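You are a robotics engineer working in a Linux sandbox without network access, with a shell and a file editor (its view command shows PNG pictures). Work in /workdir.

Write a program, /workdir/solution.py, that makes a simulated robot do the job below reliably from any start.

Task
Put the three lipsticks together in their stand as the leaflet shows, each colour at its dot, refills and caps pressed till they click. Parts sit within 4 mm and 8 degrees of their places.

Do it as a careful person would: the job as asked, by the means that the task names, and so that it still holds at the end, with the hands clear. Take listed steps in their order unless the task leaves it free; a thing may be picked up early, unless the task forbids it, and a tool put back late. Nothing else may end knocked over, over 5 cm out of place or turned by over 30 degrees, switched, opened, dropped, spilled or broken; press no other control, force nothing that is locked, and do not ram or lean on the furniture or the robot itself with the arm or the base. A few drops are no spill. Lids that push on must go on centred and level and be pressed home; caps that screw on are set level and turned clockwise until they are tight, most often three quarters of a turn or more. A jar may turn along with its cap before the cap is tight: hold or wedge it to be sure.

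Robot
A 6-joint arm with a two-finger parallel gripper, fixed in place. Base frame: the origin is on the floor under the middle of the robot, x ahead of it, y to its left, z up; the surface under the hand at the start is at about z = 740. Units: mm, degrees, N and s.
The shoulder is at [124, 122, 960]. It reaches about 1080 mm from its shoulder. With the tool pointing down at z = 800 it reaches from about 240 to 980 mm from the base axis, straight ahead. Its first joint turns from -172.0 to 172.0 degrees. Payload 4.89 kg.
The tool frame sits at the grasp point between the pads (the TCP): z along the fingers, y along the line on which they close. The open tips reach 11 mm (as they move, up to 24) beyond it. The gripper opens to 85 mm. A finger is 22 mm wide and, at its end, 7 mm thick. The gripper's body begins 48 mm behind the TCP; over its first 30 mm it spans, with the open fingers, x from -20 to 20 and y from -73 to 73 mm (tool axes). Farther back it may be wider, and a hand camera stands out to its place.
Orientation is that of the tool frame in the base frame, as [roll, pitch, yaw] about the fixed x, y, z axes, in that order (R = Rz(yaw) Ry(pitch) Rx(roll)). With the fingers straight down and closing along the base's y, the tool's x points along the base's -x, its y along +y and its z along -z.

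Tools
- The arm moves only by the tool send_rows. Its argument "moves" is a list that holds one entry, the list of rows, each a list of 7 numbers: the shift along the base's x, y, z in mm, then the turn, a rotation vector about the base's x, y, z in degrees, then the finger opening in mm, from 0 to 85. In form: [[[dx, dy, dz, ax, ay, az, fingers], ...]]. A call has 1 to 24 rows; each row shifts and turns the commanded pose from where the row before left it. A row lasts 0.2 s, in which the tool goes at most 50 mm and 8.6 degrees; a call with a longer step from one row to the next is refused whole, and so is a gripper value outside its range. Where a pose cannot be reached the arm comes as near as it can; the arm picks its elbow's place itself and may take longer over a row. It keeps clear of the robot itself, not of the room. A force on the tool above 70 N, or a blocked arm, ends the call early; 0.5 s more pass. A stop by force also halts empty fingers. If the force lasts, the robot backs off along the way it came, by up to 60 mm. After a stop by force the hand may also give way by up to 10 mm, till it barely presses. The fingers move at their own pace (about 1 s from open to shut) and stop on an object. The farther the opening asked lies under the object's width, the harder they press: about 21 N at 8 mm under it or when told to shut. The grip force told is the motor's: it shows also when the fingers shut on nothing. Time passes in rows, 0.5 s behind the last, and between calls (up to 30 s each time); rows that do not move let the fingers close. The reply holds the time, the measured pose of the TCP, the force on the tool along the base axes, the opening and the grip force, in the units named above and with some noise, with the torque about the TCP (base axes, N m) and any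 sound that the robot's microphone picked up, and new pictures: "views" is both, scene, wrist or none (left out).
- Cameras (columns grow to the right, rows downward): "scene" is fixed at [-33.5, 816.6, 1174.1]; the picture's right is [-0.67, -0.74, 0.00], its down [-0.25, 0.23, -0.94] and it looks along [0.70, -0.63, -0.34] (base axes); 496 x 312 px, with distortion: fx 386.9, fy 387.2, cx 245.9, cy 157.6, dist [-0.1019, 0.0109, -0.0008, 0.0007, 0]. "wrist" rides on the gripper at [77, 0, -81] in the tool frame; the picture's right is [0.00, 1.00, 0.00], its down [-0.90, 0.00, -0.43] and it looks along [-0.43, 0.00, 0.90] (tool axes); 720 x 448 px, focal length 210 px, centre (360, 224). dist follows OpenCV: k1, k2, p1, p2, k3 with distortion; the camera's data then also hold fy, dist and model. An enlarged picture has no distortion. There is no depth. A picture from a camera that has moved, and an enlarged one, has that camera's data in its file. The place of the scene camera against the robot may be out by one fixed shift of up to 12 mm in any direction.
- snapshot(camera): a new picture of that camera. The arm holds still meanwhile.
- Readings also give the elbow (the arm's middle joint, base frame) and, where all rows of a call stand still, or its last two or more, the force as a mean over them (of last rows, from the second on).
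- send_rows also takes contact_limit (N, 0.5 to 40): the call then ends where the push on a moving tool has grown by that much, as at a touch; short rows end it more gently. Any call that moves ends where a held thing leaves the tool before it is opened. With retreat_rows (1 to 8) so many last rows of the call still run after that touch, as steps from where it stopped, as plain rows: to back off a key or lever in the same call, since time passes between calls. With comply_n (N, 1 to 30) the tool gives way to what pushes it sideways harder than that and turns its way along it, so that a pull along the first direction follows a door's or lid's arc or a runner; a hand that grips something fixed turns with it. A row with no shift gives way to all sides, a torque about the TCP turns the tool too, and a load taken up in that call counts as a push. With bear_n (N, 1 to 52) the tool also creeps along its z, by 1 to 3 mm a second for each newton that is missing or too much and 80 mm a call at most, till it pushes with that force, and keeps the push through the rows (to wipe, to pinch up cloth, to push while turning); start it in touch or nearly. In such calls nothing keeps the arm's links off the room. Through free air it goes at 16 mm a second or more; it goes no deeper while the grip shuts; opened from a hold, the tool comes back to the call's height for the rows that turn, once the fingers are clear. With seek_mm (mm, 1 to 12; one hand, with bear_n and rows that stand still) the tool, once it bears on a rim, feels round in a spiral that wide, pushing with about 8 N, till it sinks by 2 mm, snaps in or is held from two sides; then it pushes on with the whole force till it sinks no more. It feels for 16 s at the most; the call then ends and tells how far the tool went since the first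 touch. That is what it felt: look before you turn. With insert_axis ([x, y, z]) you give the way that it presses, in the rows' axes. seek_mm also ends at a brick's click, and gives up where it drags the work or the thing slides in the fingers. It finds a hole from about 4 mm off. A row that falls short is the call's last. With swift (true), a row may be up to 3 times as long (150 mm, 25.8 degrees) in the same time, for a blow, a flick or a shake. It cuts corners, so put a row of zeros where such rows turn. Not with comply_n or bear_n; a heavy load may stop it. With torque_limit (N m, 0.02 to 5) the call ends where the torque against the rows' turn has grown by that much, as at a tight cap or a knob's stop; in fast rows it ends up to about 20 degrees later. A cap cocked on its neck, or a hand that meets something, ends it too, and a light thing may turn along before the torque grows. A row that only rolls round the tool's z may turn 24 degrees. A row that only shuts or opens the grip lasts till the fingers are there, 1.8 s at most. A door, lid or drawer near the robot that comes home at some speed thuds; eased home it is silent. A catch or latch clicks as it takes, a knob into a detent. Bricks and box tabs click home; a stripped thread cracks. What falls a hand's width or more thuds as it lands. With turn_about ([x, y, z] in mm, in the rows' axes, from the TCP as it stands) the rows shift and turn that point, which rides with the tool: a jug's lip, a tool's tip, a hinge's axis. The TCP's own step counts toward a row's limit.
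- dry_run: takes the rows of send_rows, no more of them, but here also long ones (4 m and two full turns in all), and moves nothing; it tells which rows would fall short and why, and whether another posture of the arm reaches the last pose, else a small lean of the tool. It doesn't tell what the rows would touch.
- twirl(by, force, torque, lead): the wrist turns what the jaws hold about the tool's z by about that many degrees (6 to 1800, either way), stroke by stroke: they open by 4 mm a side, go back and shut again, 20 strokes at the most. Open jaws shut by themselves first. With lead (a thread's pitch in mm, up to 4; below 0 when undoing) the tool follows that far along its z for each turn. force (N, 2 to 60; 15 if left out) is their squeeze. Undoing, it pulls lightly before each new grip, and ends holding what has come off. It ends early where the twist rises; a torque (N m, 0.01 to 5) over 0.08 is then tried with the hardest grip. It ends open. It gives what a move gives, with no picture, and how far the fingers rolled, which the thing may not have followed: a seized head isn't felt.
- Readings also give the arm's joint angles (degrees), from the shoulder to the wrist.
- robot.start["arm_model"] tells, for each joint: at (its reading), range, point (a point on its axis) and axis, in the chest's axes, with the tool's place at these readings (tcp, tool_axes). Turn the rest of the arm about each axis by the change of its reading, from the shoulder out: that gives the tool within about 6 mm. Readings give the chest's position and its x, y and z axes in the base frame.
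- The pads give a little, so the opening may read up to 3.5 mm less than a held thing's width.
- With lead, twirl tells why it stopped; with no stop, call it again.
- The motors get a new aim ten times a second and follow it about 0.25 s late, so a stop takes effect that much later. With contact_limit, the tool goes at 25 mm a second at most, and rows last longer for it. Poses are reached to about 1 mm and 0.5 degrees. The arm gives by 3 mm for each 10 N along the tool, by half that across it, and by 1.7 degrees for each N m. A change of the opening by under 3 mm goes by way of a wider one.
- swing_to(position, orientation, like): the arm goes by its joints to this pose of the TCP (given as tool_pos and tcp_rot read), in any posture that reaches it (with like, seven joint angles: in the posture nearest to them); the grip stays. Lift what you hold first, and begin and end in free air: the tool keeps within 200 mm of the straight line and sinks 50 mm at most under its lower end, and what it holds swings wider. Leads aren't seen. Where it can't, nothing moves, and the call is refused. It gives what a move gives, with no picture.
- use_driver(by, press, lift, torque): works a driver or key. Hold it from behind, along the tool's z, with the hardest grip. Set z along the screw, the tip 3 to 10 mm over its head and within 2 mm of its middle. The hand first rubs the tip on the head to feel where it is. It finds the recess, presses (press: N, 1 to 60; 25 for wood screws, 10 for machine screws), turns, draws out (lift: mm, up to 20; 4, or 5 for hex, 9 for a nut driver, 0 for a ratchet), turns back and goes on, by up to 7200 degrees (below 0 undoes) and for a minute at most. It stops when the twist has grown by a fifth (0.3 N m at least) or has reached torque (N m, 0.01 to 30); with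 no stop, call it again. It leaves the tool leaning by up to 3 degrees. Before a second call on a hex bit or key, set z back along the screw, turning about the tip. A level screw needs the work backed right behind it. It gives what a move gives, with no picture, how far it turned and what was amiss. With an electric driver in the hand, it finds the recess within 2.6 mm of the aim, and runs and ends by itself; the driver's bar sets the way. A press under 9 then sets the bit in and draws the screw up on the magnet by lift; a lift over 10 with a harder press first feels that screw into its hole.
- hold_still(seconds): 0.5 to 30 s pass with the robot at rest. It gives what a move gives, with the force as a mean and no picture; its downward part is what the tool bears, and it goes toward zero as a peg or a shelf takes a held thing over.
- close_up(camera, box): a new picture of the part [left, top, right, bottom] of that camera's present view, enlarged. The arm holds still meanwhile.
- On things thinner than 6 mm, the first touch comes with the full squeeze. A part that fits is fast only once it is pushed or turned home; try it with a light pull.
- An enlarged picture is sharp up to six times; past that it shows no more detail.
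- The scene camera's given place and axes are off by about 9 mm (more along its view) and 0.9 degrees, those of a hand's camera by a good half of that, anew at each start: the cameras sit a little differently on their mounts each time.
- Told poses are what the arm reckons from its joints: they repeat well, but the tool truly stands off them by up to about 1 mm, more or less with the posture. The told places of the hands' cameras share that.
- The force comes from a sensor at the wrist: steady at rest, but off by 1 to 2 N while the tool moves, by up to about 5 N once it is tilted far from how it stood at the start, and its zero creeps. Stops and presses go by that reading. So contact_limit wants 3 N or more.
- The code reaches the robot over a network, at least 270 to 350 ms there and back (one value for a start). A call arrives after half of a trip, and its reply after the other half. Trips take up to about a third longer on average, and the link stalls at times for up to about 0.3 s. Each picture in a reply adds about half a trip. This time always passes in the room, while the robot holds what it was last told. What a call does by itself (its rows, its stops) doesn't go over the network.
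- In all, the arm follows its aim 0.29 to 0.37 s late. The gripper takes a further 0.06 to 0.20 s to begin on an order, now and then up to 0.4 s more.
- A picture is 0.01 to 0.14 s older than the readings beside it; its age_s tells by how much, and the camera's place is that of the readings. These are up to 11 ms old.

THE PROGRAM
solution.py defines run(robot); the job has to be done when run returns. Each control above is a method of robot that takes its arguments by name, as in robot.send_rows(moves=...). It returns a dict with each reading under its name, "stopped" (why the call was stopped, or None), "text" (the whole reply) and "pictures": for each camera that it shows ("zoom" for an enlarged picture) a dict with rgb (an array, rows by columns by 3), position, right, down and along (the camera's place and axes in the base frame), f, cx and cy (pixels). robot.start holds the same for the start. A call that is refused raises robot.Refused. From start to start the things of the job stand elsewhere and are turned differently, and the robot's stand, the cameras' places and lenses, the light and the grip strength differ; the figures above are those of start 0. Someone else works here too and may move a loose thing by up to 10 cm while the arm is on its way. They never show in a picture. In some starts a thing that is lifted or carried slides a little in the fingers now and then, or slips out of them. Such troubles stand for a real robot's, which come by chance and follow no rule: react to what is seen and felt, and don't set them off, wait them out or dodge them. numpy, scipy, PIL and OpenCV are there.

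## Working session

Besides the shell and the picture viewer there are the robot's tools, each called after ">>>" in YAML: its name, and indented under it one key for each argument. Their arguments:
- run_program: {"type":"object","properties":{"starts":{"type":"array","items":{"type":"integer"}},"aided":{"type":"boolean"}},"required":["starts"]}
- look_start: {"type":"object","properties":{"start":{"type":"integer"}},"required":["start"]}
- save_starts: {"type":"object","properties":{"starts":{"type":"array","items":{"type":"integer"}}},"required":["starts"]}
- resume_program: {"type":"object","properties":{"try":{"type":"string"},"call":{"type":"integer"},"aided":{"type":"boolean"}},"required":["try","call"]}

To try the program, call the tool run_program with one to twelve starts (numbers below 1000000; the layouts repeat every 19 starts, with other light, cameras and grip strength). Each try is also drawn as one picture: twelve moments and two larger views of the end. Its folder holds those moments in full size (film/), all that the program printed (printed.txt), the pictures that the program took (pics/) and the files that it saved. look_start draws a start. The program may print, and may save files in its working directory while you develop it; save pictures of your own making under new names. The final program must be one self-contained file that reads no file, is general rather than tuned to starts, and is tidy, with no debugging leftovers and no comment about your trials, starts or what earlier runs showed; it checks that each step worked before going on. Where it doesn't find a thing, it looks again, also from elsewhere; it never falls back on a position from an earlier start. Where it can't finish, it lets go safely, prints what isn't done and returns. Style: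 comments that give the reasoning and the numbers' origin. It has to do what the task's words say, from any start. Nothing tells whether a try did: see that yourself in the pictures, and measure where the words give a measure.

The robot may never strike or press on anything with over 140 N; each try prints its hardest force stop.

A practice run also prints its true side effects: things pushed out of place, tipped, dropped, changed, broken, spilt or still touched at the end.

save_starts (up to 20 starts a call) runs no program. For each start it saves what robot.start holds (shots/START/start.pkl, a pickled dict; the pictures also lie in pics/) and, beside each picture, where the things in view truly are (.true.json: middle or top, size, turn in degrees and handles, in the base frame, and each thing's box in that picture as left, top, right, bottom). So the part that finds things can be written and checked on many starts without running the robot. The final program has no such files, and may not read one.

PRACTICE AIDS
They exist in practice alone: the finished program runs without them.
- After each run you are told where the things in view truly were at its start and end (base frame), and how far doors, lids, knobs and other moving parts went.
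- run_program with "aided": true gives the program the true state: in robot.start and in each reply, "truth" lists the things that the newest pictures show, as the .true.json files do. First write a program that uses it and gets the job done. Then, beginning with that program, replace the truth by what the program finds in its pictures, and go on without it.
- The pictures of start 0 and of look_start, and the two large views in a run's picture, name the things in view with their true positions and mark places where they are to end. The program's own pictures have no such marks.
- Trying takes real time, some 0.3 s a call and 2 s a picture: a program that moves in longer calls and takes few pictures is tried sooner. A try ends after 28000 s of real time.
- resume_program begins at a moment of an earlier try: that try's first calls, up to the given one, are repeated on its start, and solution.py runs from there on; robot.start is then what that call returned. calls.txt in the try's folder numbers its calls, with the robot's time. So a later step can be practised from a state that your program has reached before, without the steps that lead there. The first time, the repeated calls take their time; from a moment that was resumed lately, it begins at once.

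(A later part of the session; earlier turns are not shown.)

View /workdir/v/scene_0.png

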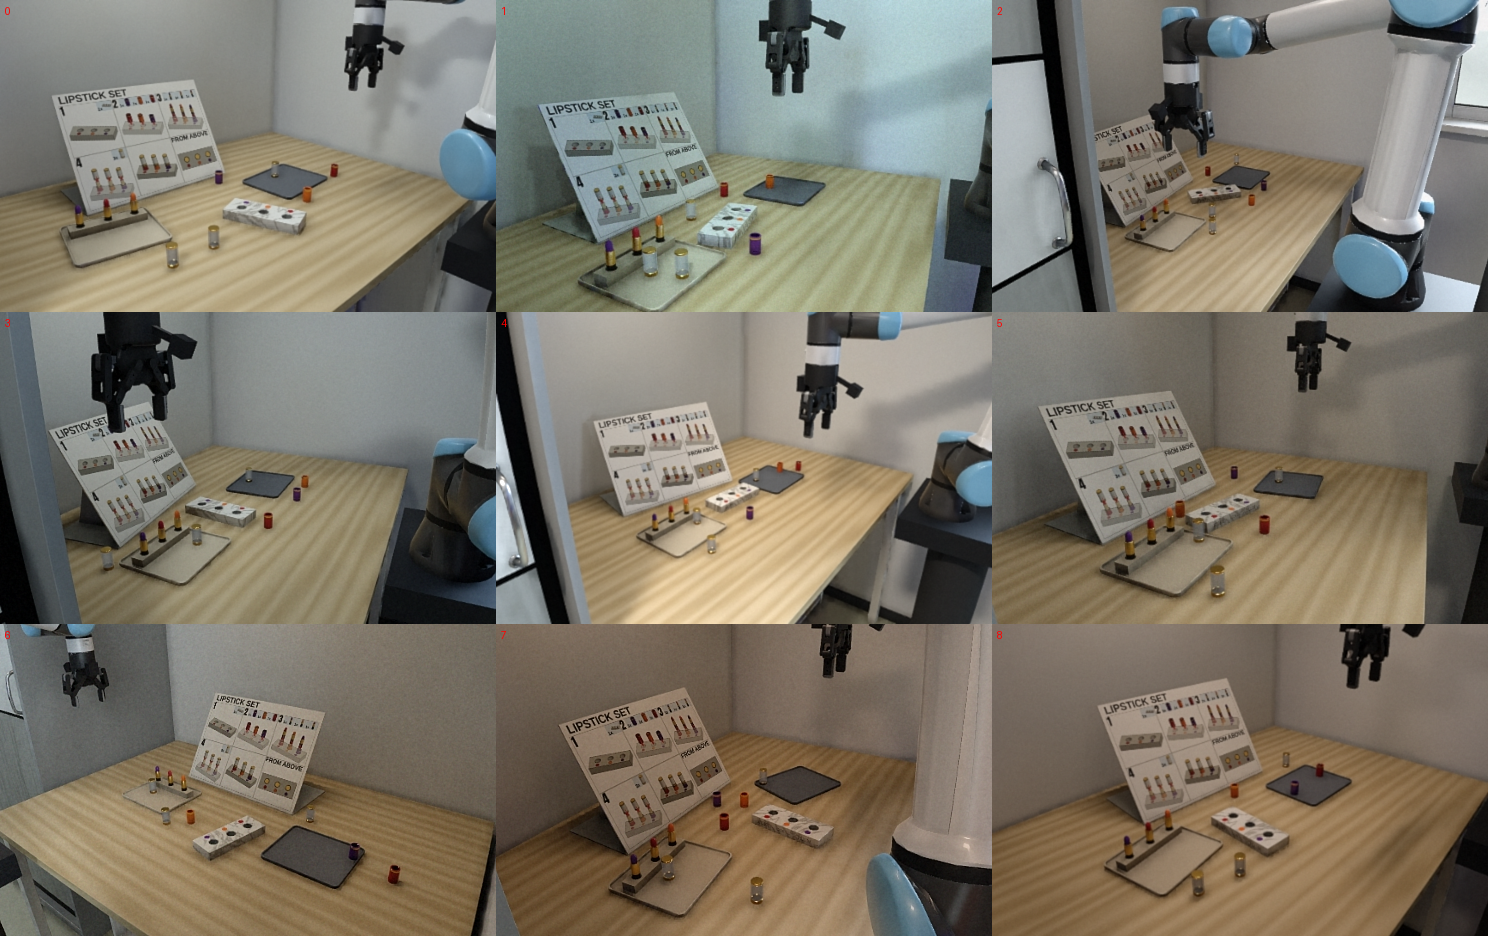

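View /workdir/v/scene_9.png

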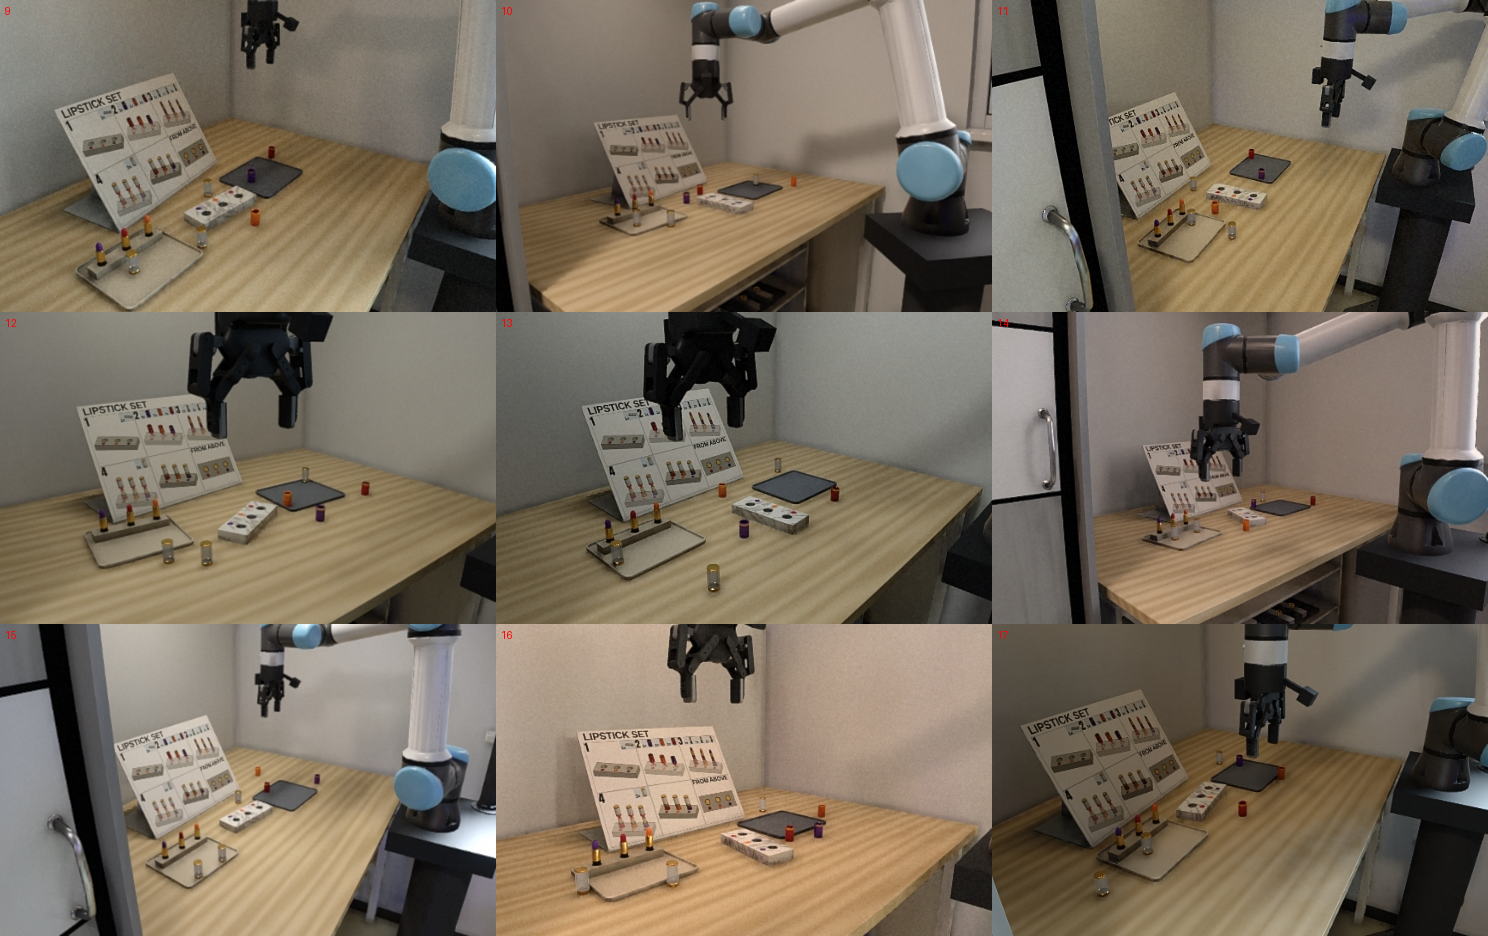

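View /workdir/v/wrist_0.png

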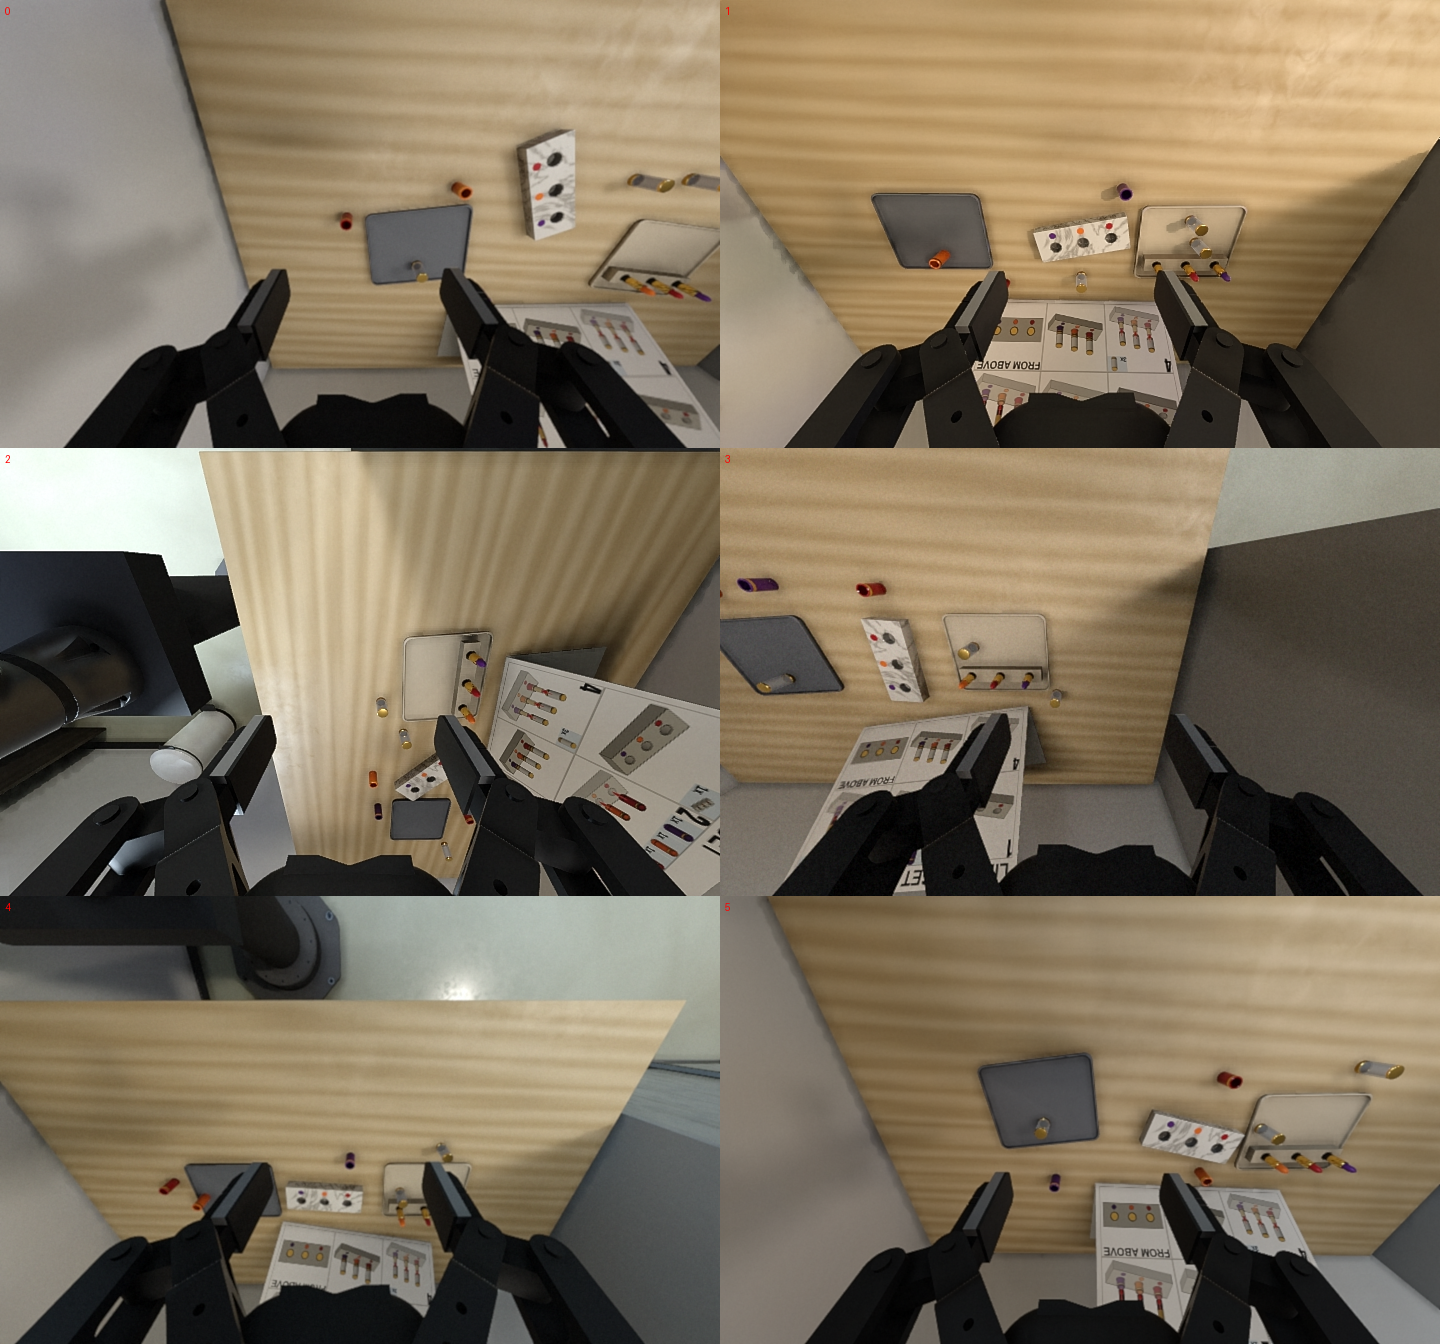

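View /workdir/v/wrist_6.png

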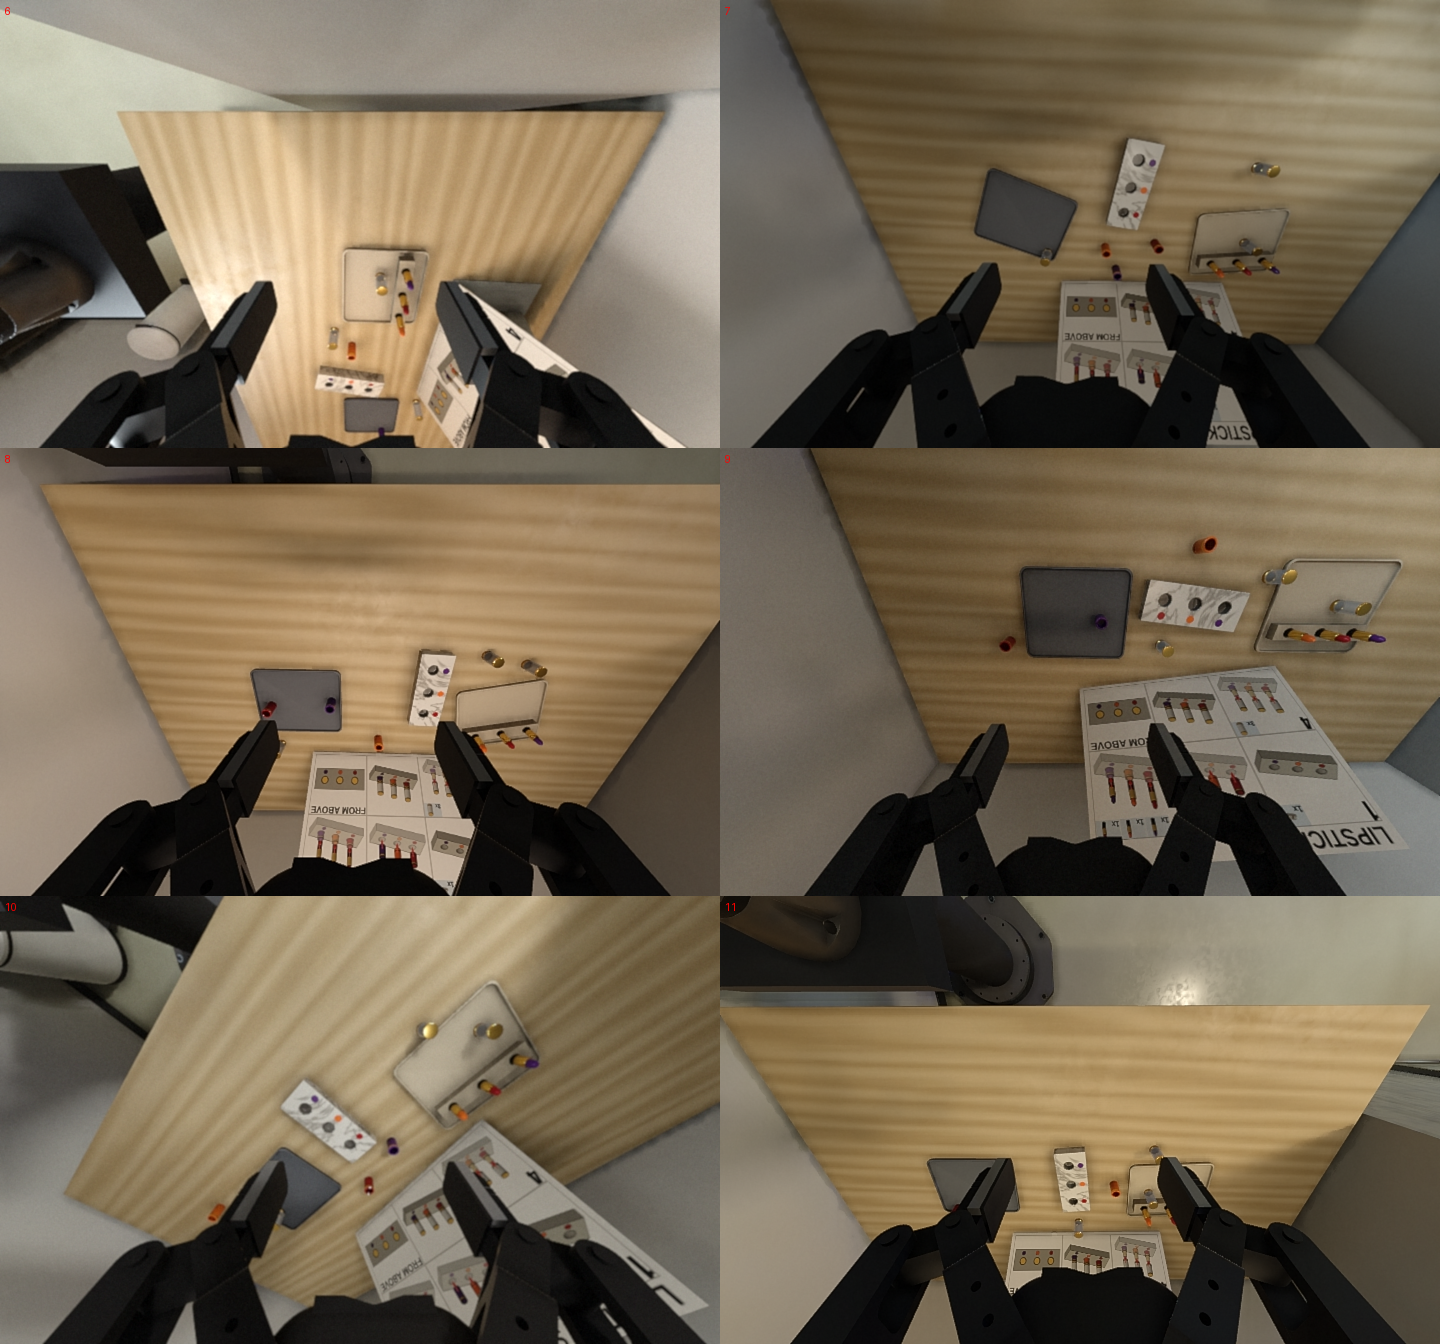

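View /workdir/v/wrist_12.png

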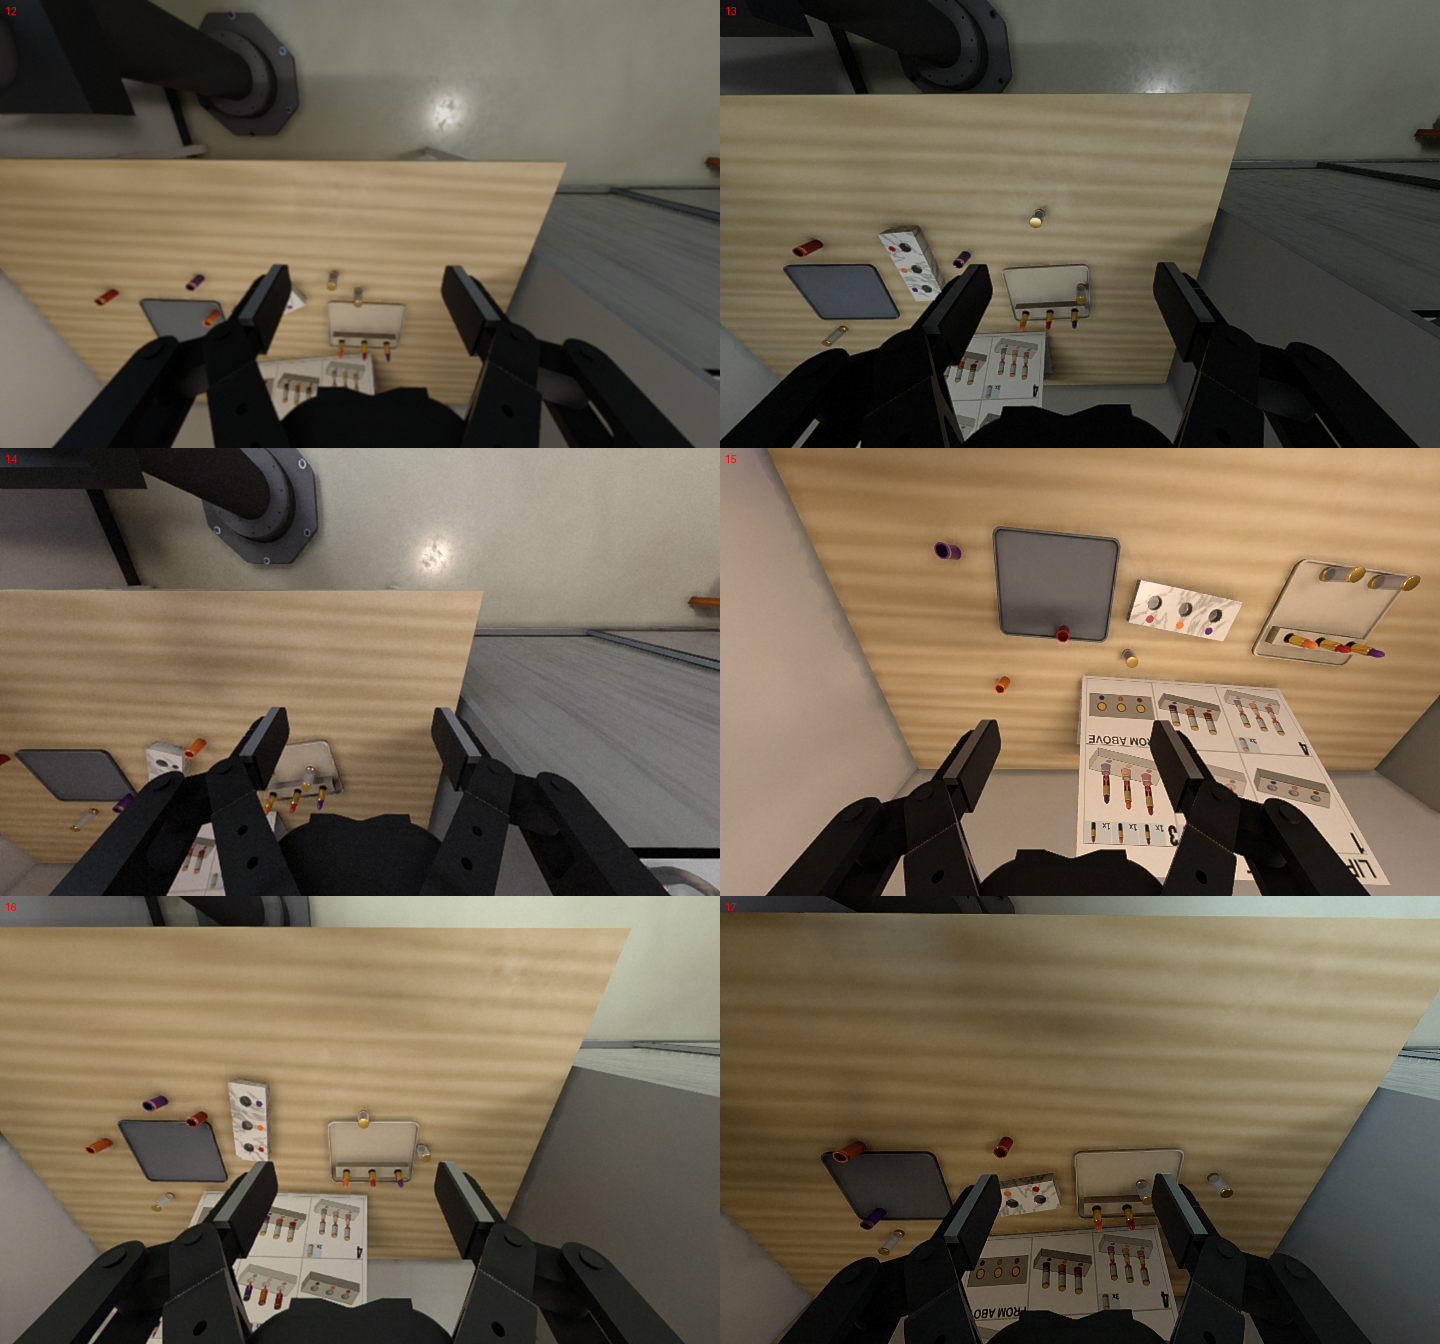

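```bash
cd /workdir && cat > solution.py <<'E'
import numpy as np
def run(robot):
    print(robot.start.get('truth'))
    for cam,box in (('scene',[40,85,240,245]),('scene',[40,85,140,165]),('scene',[100,85,200,165]),('scene',[70,160,170,245]),('scene',[130,140,230,220]),('scene',[90,205,210,290]),('scene',[185,195,275,265])):
        r=robot.close_up(camera=cam,box=box)
        p=r['pictures']['zoom']
        print({k:(v if k!='rgb' else v.shape) for k,v in p.items()}, r['clock'])
    for box in ([300,190,420,280],[410,190,530,290],[180,230,260,290]):
        r=robot.close_up(camera='wrist',box=box)
        p=r['pictures']['zoom']
        print({k:(v if k!='rgb' else v.shape) for k,v in p.items()}, r['clock'])
    print(r['text'])
    print(r.keys())
E
```

```text
(no output)
```

>>> run_program:
  starts: [1]
  aided: true

```text
start 1: the program crashed; ended at 0 s after 1 calls; force stops 0; side effects: none; picture: runs/003_start1/film.png
truly, at the start (base frame, mm): lipstick stand middle [575.0, 199.0, 752.0], turned -79.0 degrees; red lipstick case middle [697.0, 22.0, 758.0], turned -38.0 degrees; orange lipstick case middle [618.0, -93.0, 762.0], turned -16.0 degrees; purple lipstick case middle [478.0, 273.0, 758.0], turned 159.0 degrees; red refill middle [635.0, 412.0, 777.0], turned 90.0 degrees; clear cap middle [590.0, 430.0, 766.0], turned 137.0 degrees; orange refill middle [635.0, 352.0, 777.0], turned 90.0 degrees; clear cap middle [541.0, 410.0, 766.0], turned 0.0 degrees; purple refill middle [635.0, 472.0, 777.0], turned 90.0 degrees; clear cap middle [678.0, 196.0, 762.0], turned -161.0 degrees; refill tray middle [595.0, 412.0, 751.0], turned -90.0 degrees; lipstick case tray middle [568.0, -94.0, 745.0], turned -91.0 degrees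; lipstick leaflet middle [847.0, 180.0, 873.0], turned -92.0 degrees
truly, at the end (base frame, mm): lipstick stand middle [575.0, 199.0, 752.0], turned -79.0 degrees; red lipstick case middle [697.0, 22.0, 758.0], turned -38.0 degrees; orange lipstick case middle [618.0, -93.0, 762.0], turned -16.0 degrees; purple lipstick case middle [478.0, 273.0, 758.0], turned 159.0 degrees; red refill middle [635.0, 412.0, 777.0], turned 90.0 degrees; clear cap middle [590.0, 430.0, 766.0], turned 137.0 degrees; orange refill middle [635.0, 352.0, 777.0], turned 90.0 degrees; clear cap middle [541.0, 410.0, 766.0], turned 0.0 degrees; purple refill middle [635.0, 472.0, 777.0], turned 90.0 degrees; clear cap middle [678.0, 196.0, 762.0], turned -161.0 degrees; refill tray middle [595.0, 412.0, 751.0], turned -90.0 degrees; lipstick case tray middle [568.0, -94.0, 745.0], turned -91.0 degrees; lipstick leaflet middle [847.0, 180.0, 873.0], turned -92.0 degrees
[{'name': 'lipstick stand', 'centre': [575.0, 199.0, 752.0], 'size': [180.0, 70.0, 24.0], 'yaw': -79.0, 'tilt': 0, 'foot_top_z': [740.0, 764.0]}, {'name': 'red lipstick case', 'centre': [697.0, 22.0, 758.0], 'size': [22.0, 22.0, 36.0], 'yaw': -38.0, 'tilt': 0, 'foot_top_z': [740.0, 776.0]}, {'name': 'orange lipstick case', 'centre': [618.0, -93.0, 762.0], 'size': [22.0, 22.0, 36.0], 'yaw': -16.0, 'tilt': 0, 'foot_top_z': [744.0, 780.0]}, {'name': 'purple lipstick case', 'centre': [478.0, 273.0, 758.0], 'size': [22.0, 22.0, 36.0], 'yaw': 159.0, 'tilt': 0, 'foot_top_z': [740.0, 776.0]}, {'name': 'red refill', 'centre': [635.0, 412.0, 777.0], 'size': [16.0, 16.0, 66.0], 'yaw': 90.0, 'tilt': 0, 'foot_top_z': [744.0, 810.0]}, {'name': 'clear cap', 'centre': [590.0, 430.0, 766.0], 'size': [22.0, 22.0, 45.0], 'yaw': 137.0, 'tilt':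 0, 'foot_top_z': [744.0, 789.0]}, {'name': 'orange refill', 'centre': [635.0, 352.0, 777.0], 'size': [16.0, 16.0, 66.0], 'yaw': 90.0, 'tilt': 0, 'foot_top_z': [744.0, 810.0]}, {'name': 'clear cap', 'centre': [541.0, 410.0, 766.0], 'size': [22.0, 22.0, 45.0], 'yaw': 0.0, 'tilt': 0, 'foot_top_z': [744.0, 789.0]}, {'name': 'purple refill', 'centre': [635.0, 472.0, 777.0], 'size': [16.0, 16.0, 66.0], 'yaw': 90.0, 'tilt': 0, 'foot_top_z': [744.0, 810.0]}, {'name': 'clear cap', 'centre': [678.0, 196.0, 762.0], 'size': [22.0, 22.0, 45.0], 'yaw': -161.0, 'tilt': 0, 'foot_top_z': [740.0, 785.0]}, {'name': 'refill tray', 'centre': [595.0, 412.0, 751.0], 'size': [200.0, 170.0, 22.0], 'yaw': -90.0, 'tilt': 0, 'foot_top_z': [740.0, 762.0]}, {'name': 'lipstick case tray', 'centre': [568.0, -94.0, 745.0], 'size': [200.0, 170.0, 10.0], 'yaw': -91.0, 'tilt': 0, 'foot_top_z': [740.0, 750.0]}, {'name': 'lipstick leaflet', 'centre': [847.0, 180.0, 873.0], 'size': [420.0, 193.0, 265.0], 'yaw': -92.0, 'tilt': 0, 'foot_top_z': [740.0, 1005.0]}]
Traceback (most recent call last):
  File "solution.py", line 7, in run
    print({k:(v if k!='rgb' else v.shape) for k,v in p.items()}, r['clock'])
                                                                 ~^^^^^^^^^
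KeyError: 'clock'
```

```bash
cd /workdir && cat > solution.py <<'E'
import numpy as np
def run(robot):
    for cam,box in (('scene',[40,85,240,245]),('scene',[40,85,140,165]),('scene',[100,85,200,165]),('scene',[70,160,170,245]),('scene',[130,140,230,220]),('scene',[90,205,210,290]),('scene',[185,195,275,265])):
        r=robot.close_up(camera=cam,box=box)
        p=r['pictures']['zoom']
        print({k:(v if k!='rgb' else v.shape) for k,v in p.items()})
    for box in ([300,190,420,280],[410,190,530,290],[180,230,260,290]):
        r=robot.close_up(camera='wrist',box=box)
        p=r['pictures']['zoom']
        print({k:(v if k!='rgb' else v.shape) for k,v in p.items()})
    print(r['text'])
    print(r.keys())
    r=robot.snapshot(camera='wrist')
    print(r['text'])
    print(r.keys())
    r=robot.send_rows(moves=[[[0,0,0,0,0,0,85]]],views='none')
    print(r['text'])
    print(r.keys())
E
```

```text
(no output)
```

>>> run_program:
  starts: [1]

```text
start 1: the program ran to its end; ended at 7 s after 12 calls; force stops 0; side effects: none; picture: runs/004_start1/film.png
truly, at the start (base frame, mm): lipstick stand middle [575.0, 199.0, 752.0], turned -79.0 degrees; red lipstick case middle [697.0, 22.0, 758.0], turned -38.0 degrees; orange lipstick case middle [618.0, -93.0, 762.0], turned -16.0 degrees; purple lipstick case middle [478.0, 273.0, 758.0], turned 159.0 degrees; red refill middle [635.0, 412.0, 777.0], turned 90.0 degrees; clear cap middle [590.0, 430.0, 766.0], turned 137.0 degrees; orange refill middle [635.0, 352.0, 777.0], turned 90.0 degrees; clear cap middle [541.0, 410.0, 766.0], turned 0.0 degrees; purple refill middle [635.0, 472.0, 777.0], turned 90.0 degrees; clear cap middle [678.0, 196.0, 762.0], turned -161.0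 degrees; refill tray middle [595.0, 412.0, 751.0], turned -90.0 degrees; lipstick case tray middle [568.0, -94.0, 745.0], turned -91.0 degrees; lipstick leaflet middle [847.0, 180.0, 873.0], turned -92.0 degrees
truly, at the end (base frame, mm): lipstick stand middle [575.0, 199.0, 752.0], turned -79.0 degrees; red lipstick case middle [697.0, 22.0, 758.0], turned -38.0 degrees; orange lipstick case middle [618.0, -93.0, 762.0], turned -16.0 degrees; purple lipstick case middle [478.0, 273.0, 758.0], turned 159.0 degrees; red refill middle [635.0, 412.0, 777.0], turned 90.0 degrees; clear cap middle [590.0, 430.0, 766.0], turned 137.0 degrees; orange refill middle [635.0, 352.0, 777.0], turned 90.0 degrees; clear cap middle [541.0, 410.0, 766.0], turned 0.0 degrees; purple refill middle [635.0, 472.0, 777.0], turned 90.0 degrees; clear cap middle [678.0, 196.0, 762.0], turned -161.0 degrees; refill tray middle [595.0, 412.0, 751.0], turned -90.0 degrees; lipstick case tray middle [568.0, -94.0, 745.0], turned -91.0 degrees; lipstick leaflet middle [847.0, 180.0, 873.0], turned -92.0 degrees
2 ]), 'f': 1377.6, 'cx': 705.9, 'cy': -8.7, 'age_s': 0.118, 'rgb': (312, 496, 3)}
{'position': array([ 195.5,  858.3, 1066.4]), 'right': array([-0.8773, -0.48  ,  0.    ]), 'down': array([-0.1066,  0.1948, -0.975 ]), 'along': array([ 0.468 , -0.8554, -0.222 ]), 'f': 1489.1, 'cx': 504.6, 'cy': 68.3, 'age_s': 0.109, 'rgb': (312, 496, 3)}
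{'position': array([ 195.5,  858.3, 1066.4]), 'right': array([-0.8773, -0.48  ,  0.    ]), 'down': array([-0.1066,  0.1948, -0.975 ]), 'along': array([ 0.468 , -0.8554, -0.222 ]), 'f': 1353.6, 'cx': 592.4, 'cy': -166.3, 'age_s': 0.133, 'rgb': (312, 496, 3)}
{'position': array([ 195.5,  858.3, 1066.4]), 'right': array([-0.8773, -0.48  ,  0.    ]), 'down': array([-0.1066,  0.1948, -0.975 ]), 'along': array([ 0.468 , -0.8554, -0.222 ]), 'f': 1694.9, 'cx': 318.7, 'cy': -164.0, 'age_s': 0.114, 'rgb': (312, 496, 3)}
{'position': array([ 374.9,  195.4, 1116.1]), 'right': array([-7.0e-04,  1.0e+00, -1.5e-03]), 'down': array([0.9033, 0.0012, 0.4289]), 'along': array([ 0.4289, -0.001 , -0.9033]), 'f': 1042.8, 'cx': 360.0, 'cy': 169.2, 'age_s': 0.134, 'rgb': (448, 720, 3)}
{'position': array([ 374.9,  195.4, 1116.1]), 'right': array([-7.0e-04,  1.0e+00, -1.5e-03]), 'down': array([0.9033, 0.0013, 0.4289]), 'along': array([ 0.4289, -0.001 , -0.9033]), 'f': 938.5, 'cx': -132.8, 'cy': 152.3, 'age_s': 0.125, 'rgb': (448, 720, 3)}
{'position': array([ 374.9,  195.4, 1116.1]), 'right': array([-7.0e-04,  1.0e+00, -1.5e-03]), 'down': array([0.9033, 0.0012, 0.4289]), 'along': array([ 0.4289, -0.001 , -0.9033]), 'f': 1564.2, 'cx': 1405.3, 'cy': -44.8, 'age_s': 0.136, 'rgb': (448, 720, 3)}
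7.47 times; it has an f, cx and cy of its own
dict_keys(['stopped', 'text', '7.47 times; it has an f, cx and cy of its own', 'pictures'])
taken
dict_keys(['stopped', 'text', 'taken', 'pictures'])
clock: 6.5
tool_pos: [451.4, 195.5, 1035.2]
tcp_rot: [-180.0, 0.0, 180.0]
wrist_force: [0.0, -0.5, -0.3]
mean force: [0.15, -0.27, -0.22]
torque: [0.08, -0.01, 0.01]
opening: 85.1
grip_force: 0.0
joint angles: [8.7, -8.3, 0.0, 113.6, 105.3, 90.0, 8.7]
elbow: [-2.1, -2.0, 1381.1]
joints allow a turn about the tool's z of: [160.0, -180.0]
chest position: [0.0, 0.1, 959.8]
chest axes: [[1.0, 0.0, 0.0], [0.0, 1.0, 0.0], [0.0, 0.0, 1.0]]
dict_keys(['stopped', 'text', 'clock', 'tool_pos', 'tcp_rot', 'wrist_force', 'mean force', 'torque', 'opening', 'grip_force', 'joint angles', 'elbow', "joints allow a turn about the tool's z of", 'chest position', 'chest axes', 'pictures'])
```

```bash
cd /workdir && ls runs/004_start1 runs/004_start1/pics && cat runs/004_start1/calls.txt && cat > mont.py <<'E'
import sys
from PIL import Image, ImageDraw
def mont(files,out,cols=3,scale=1.0):
    ims=[]
    for f in files:
        im=Image.open(f).convert('RGB')
        if scale!=1: im=im.resize((int(im.width*scale),int(im.height*scale)),Image.LANCZOS)
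        ImageDraw.Draw(im).text((3,3),'/'.join(f.split('/')[-3:]),fill=(255,0,0)); ims.append(im)
    w=max(i.width for i in ims);h=max(i.height for i in ims)
    S=Image.new('RGB',(w*cols,h*((len(ims)+cols-1)//cols)))
    for i,im in enumerate(ims): S.paste(im,(w*(i%cols),h*(i//cols)))
    S.save(out)
if __name__=='__main__':
    mont(sys.argv[4:],sys.argv[1],int(sys.argv[2]),float(sys.argv[3]))
E
python3 mont.py v/a.png 2 1.5 $(ls runs/004_start1/pics/*zoom*.png | head -6); python3 mont.py v/b.png 2 1 $(ls runs/004_start1/pics/*zoom*.png | tail -4)
```

```text
runs/004_start1:
calls.txt
film
film.png
pics
printed.txt
solution.py

runs/004_start1/pics:
000_scene.json
000_scene.png
000_wrist.json
000_wrist.png
001_zoom.json
001_zoom.png
002_zoom.json
002_zoom.png
003_zoom.json
003_zoom.png
004_zoom.json
004_zoom.png
005_zoom.json
005_zoom.png
006_zoom.json
006_zoom.png
007_zoom.json
007_zoom.png
008_zoom.json
008_zoom.png
009_zoom.json
009_zoom.png
010_zoom.json
010_zoom.png
011_wrist.json
011_wrist.png
1 0.2 s close_up
2 0.7 s close_up
3 1.2 s close_up
4 1.7 s close_up
5 2.2 s close_up
6 2.6 s close_up
7 3.1 s close_up
8 3.6 s close_up
9 4.1 s close_up
10 4.6 s close_up
11 5.1 s snapshot
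12 6.5 s send_rows
```

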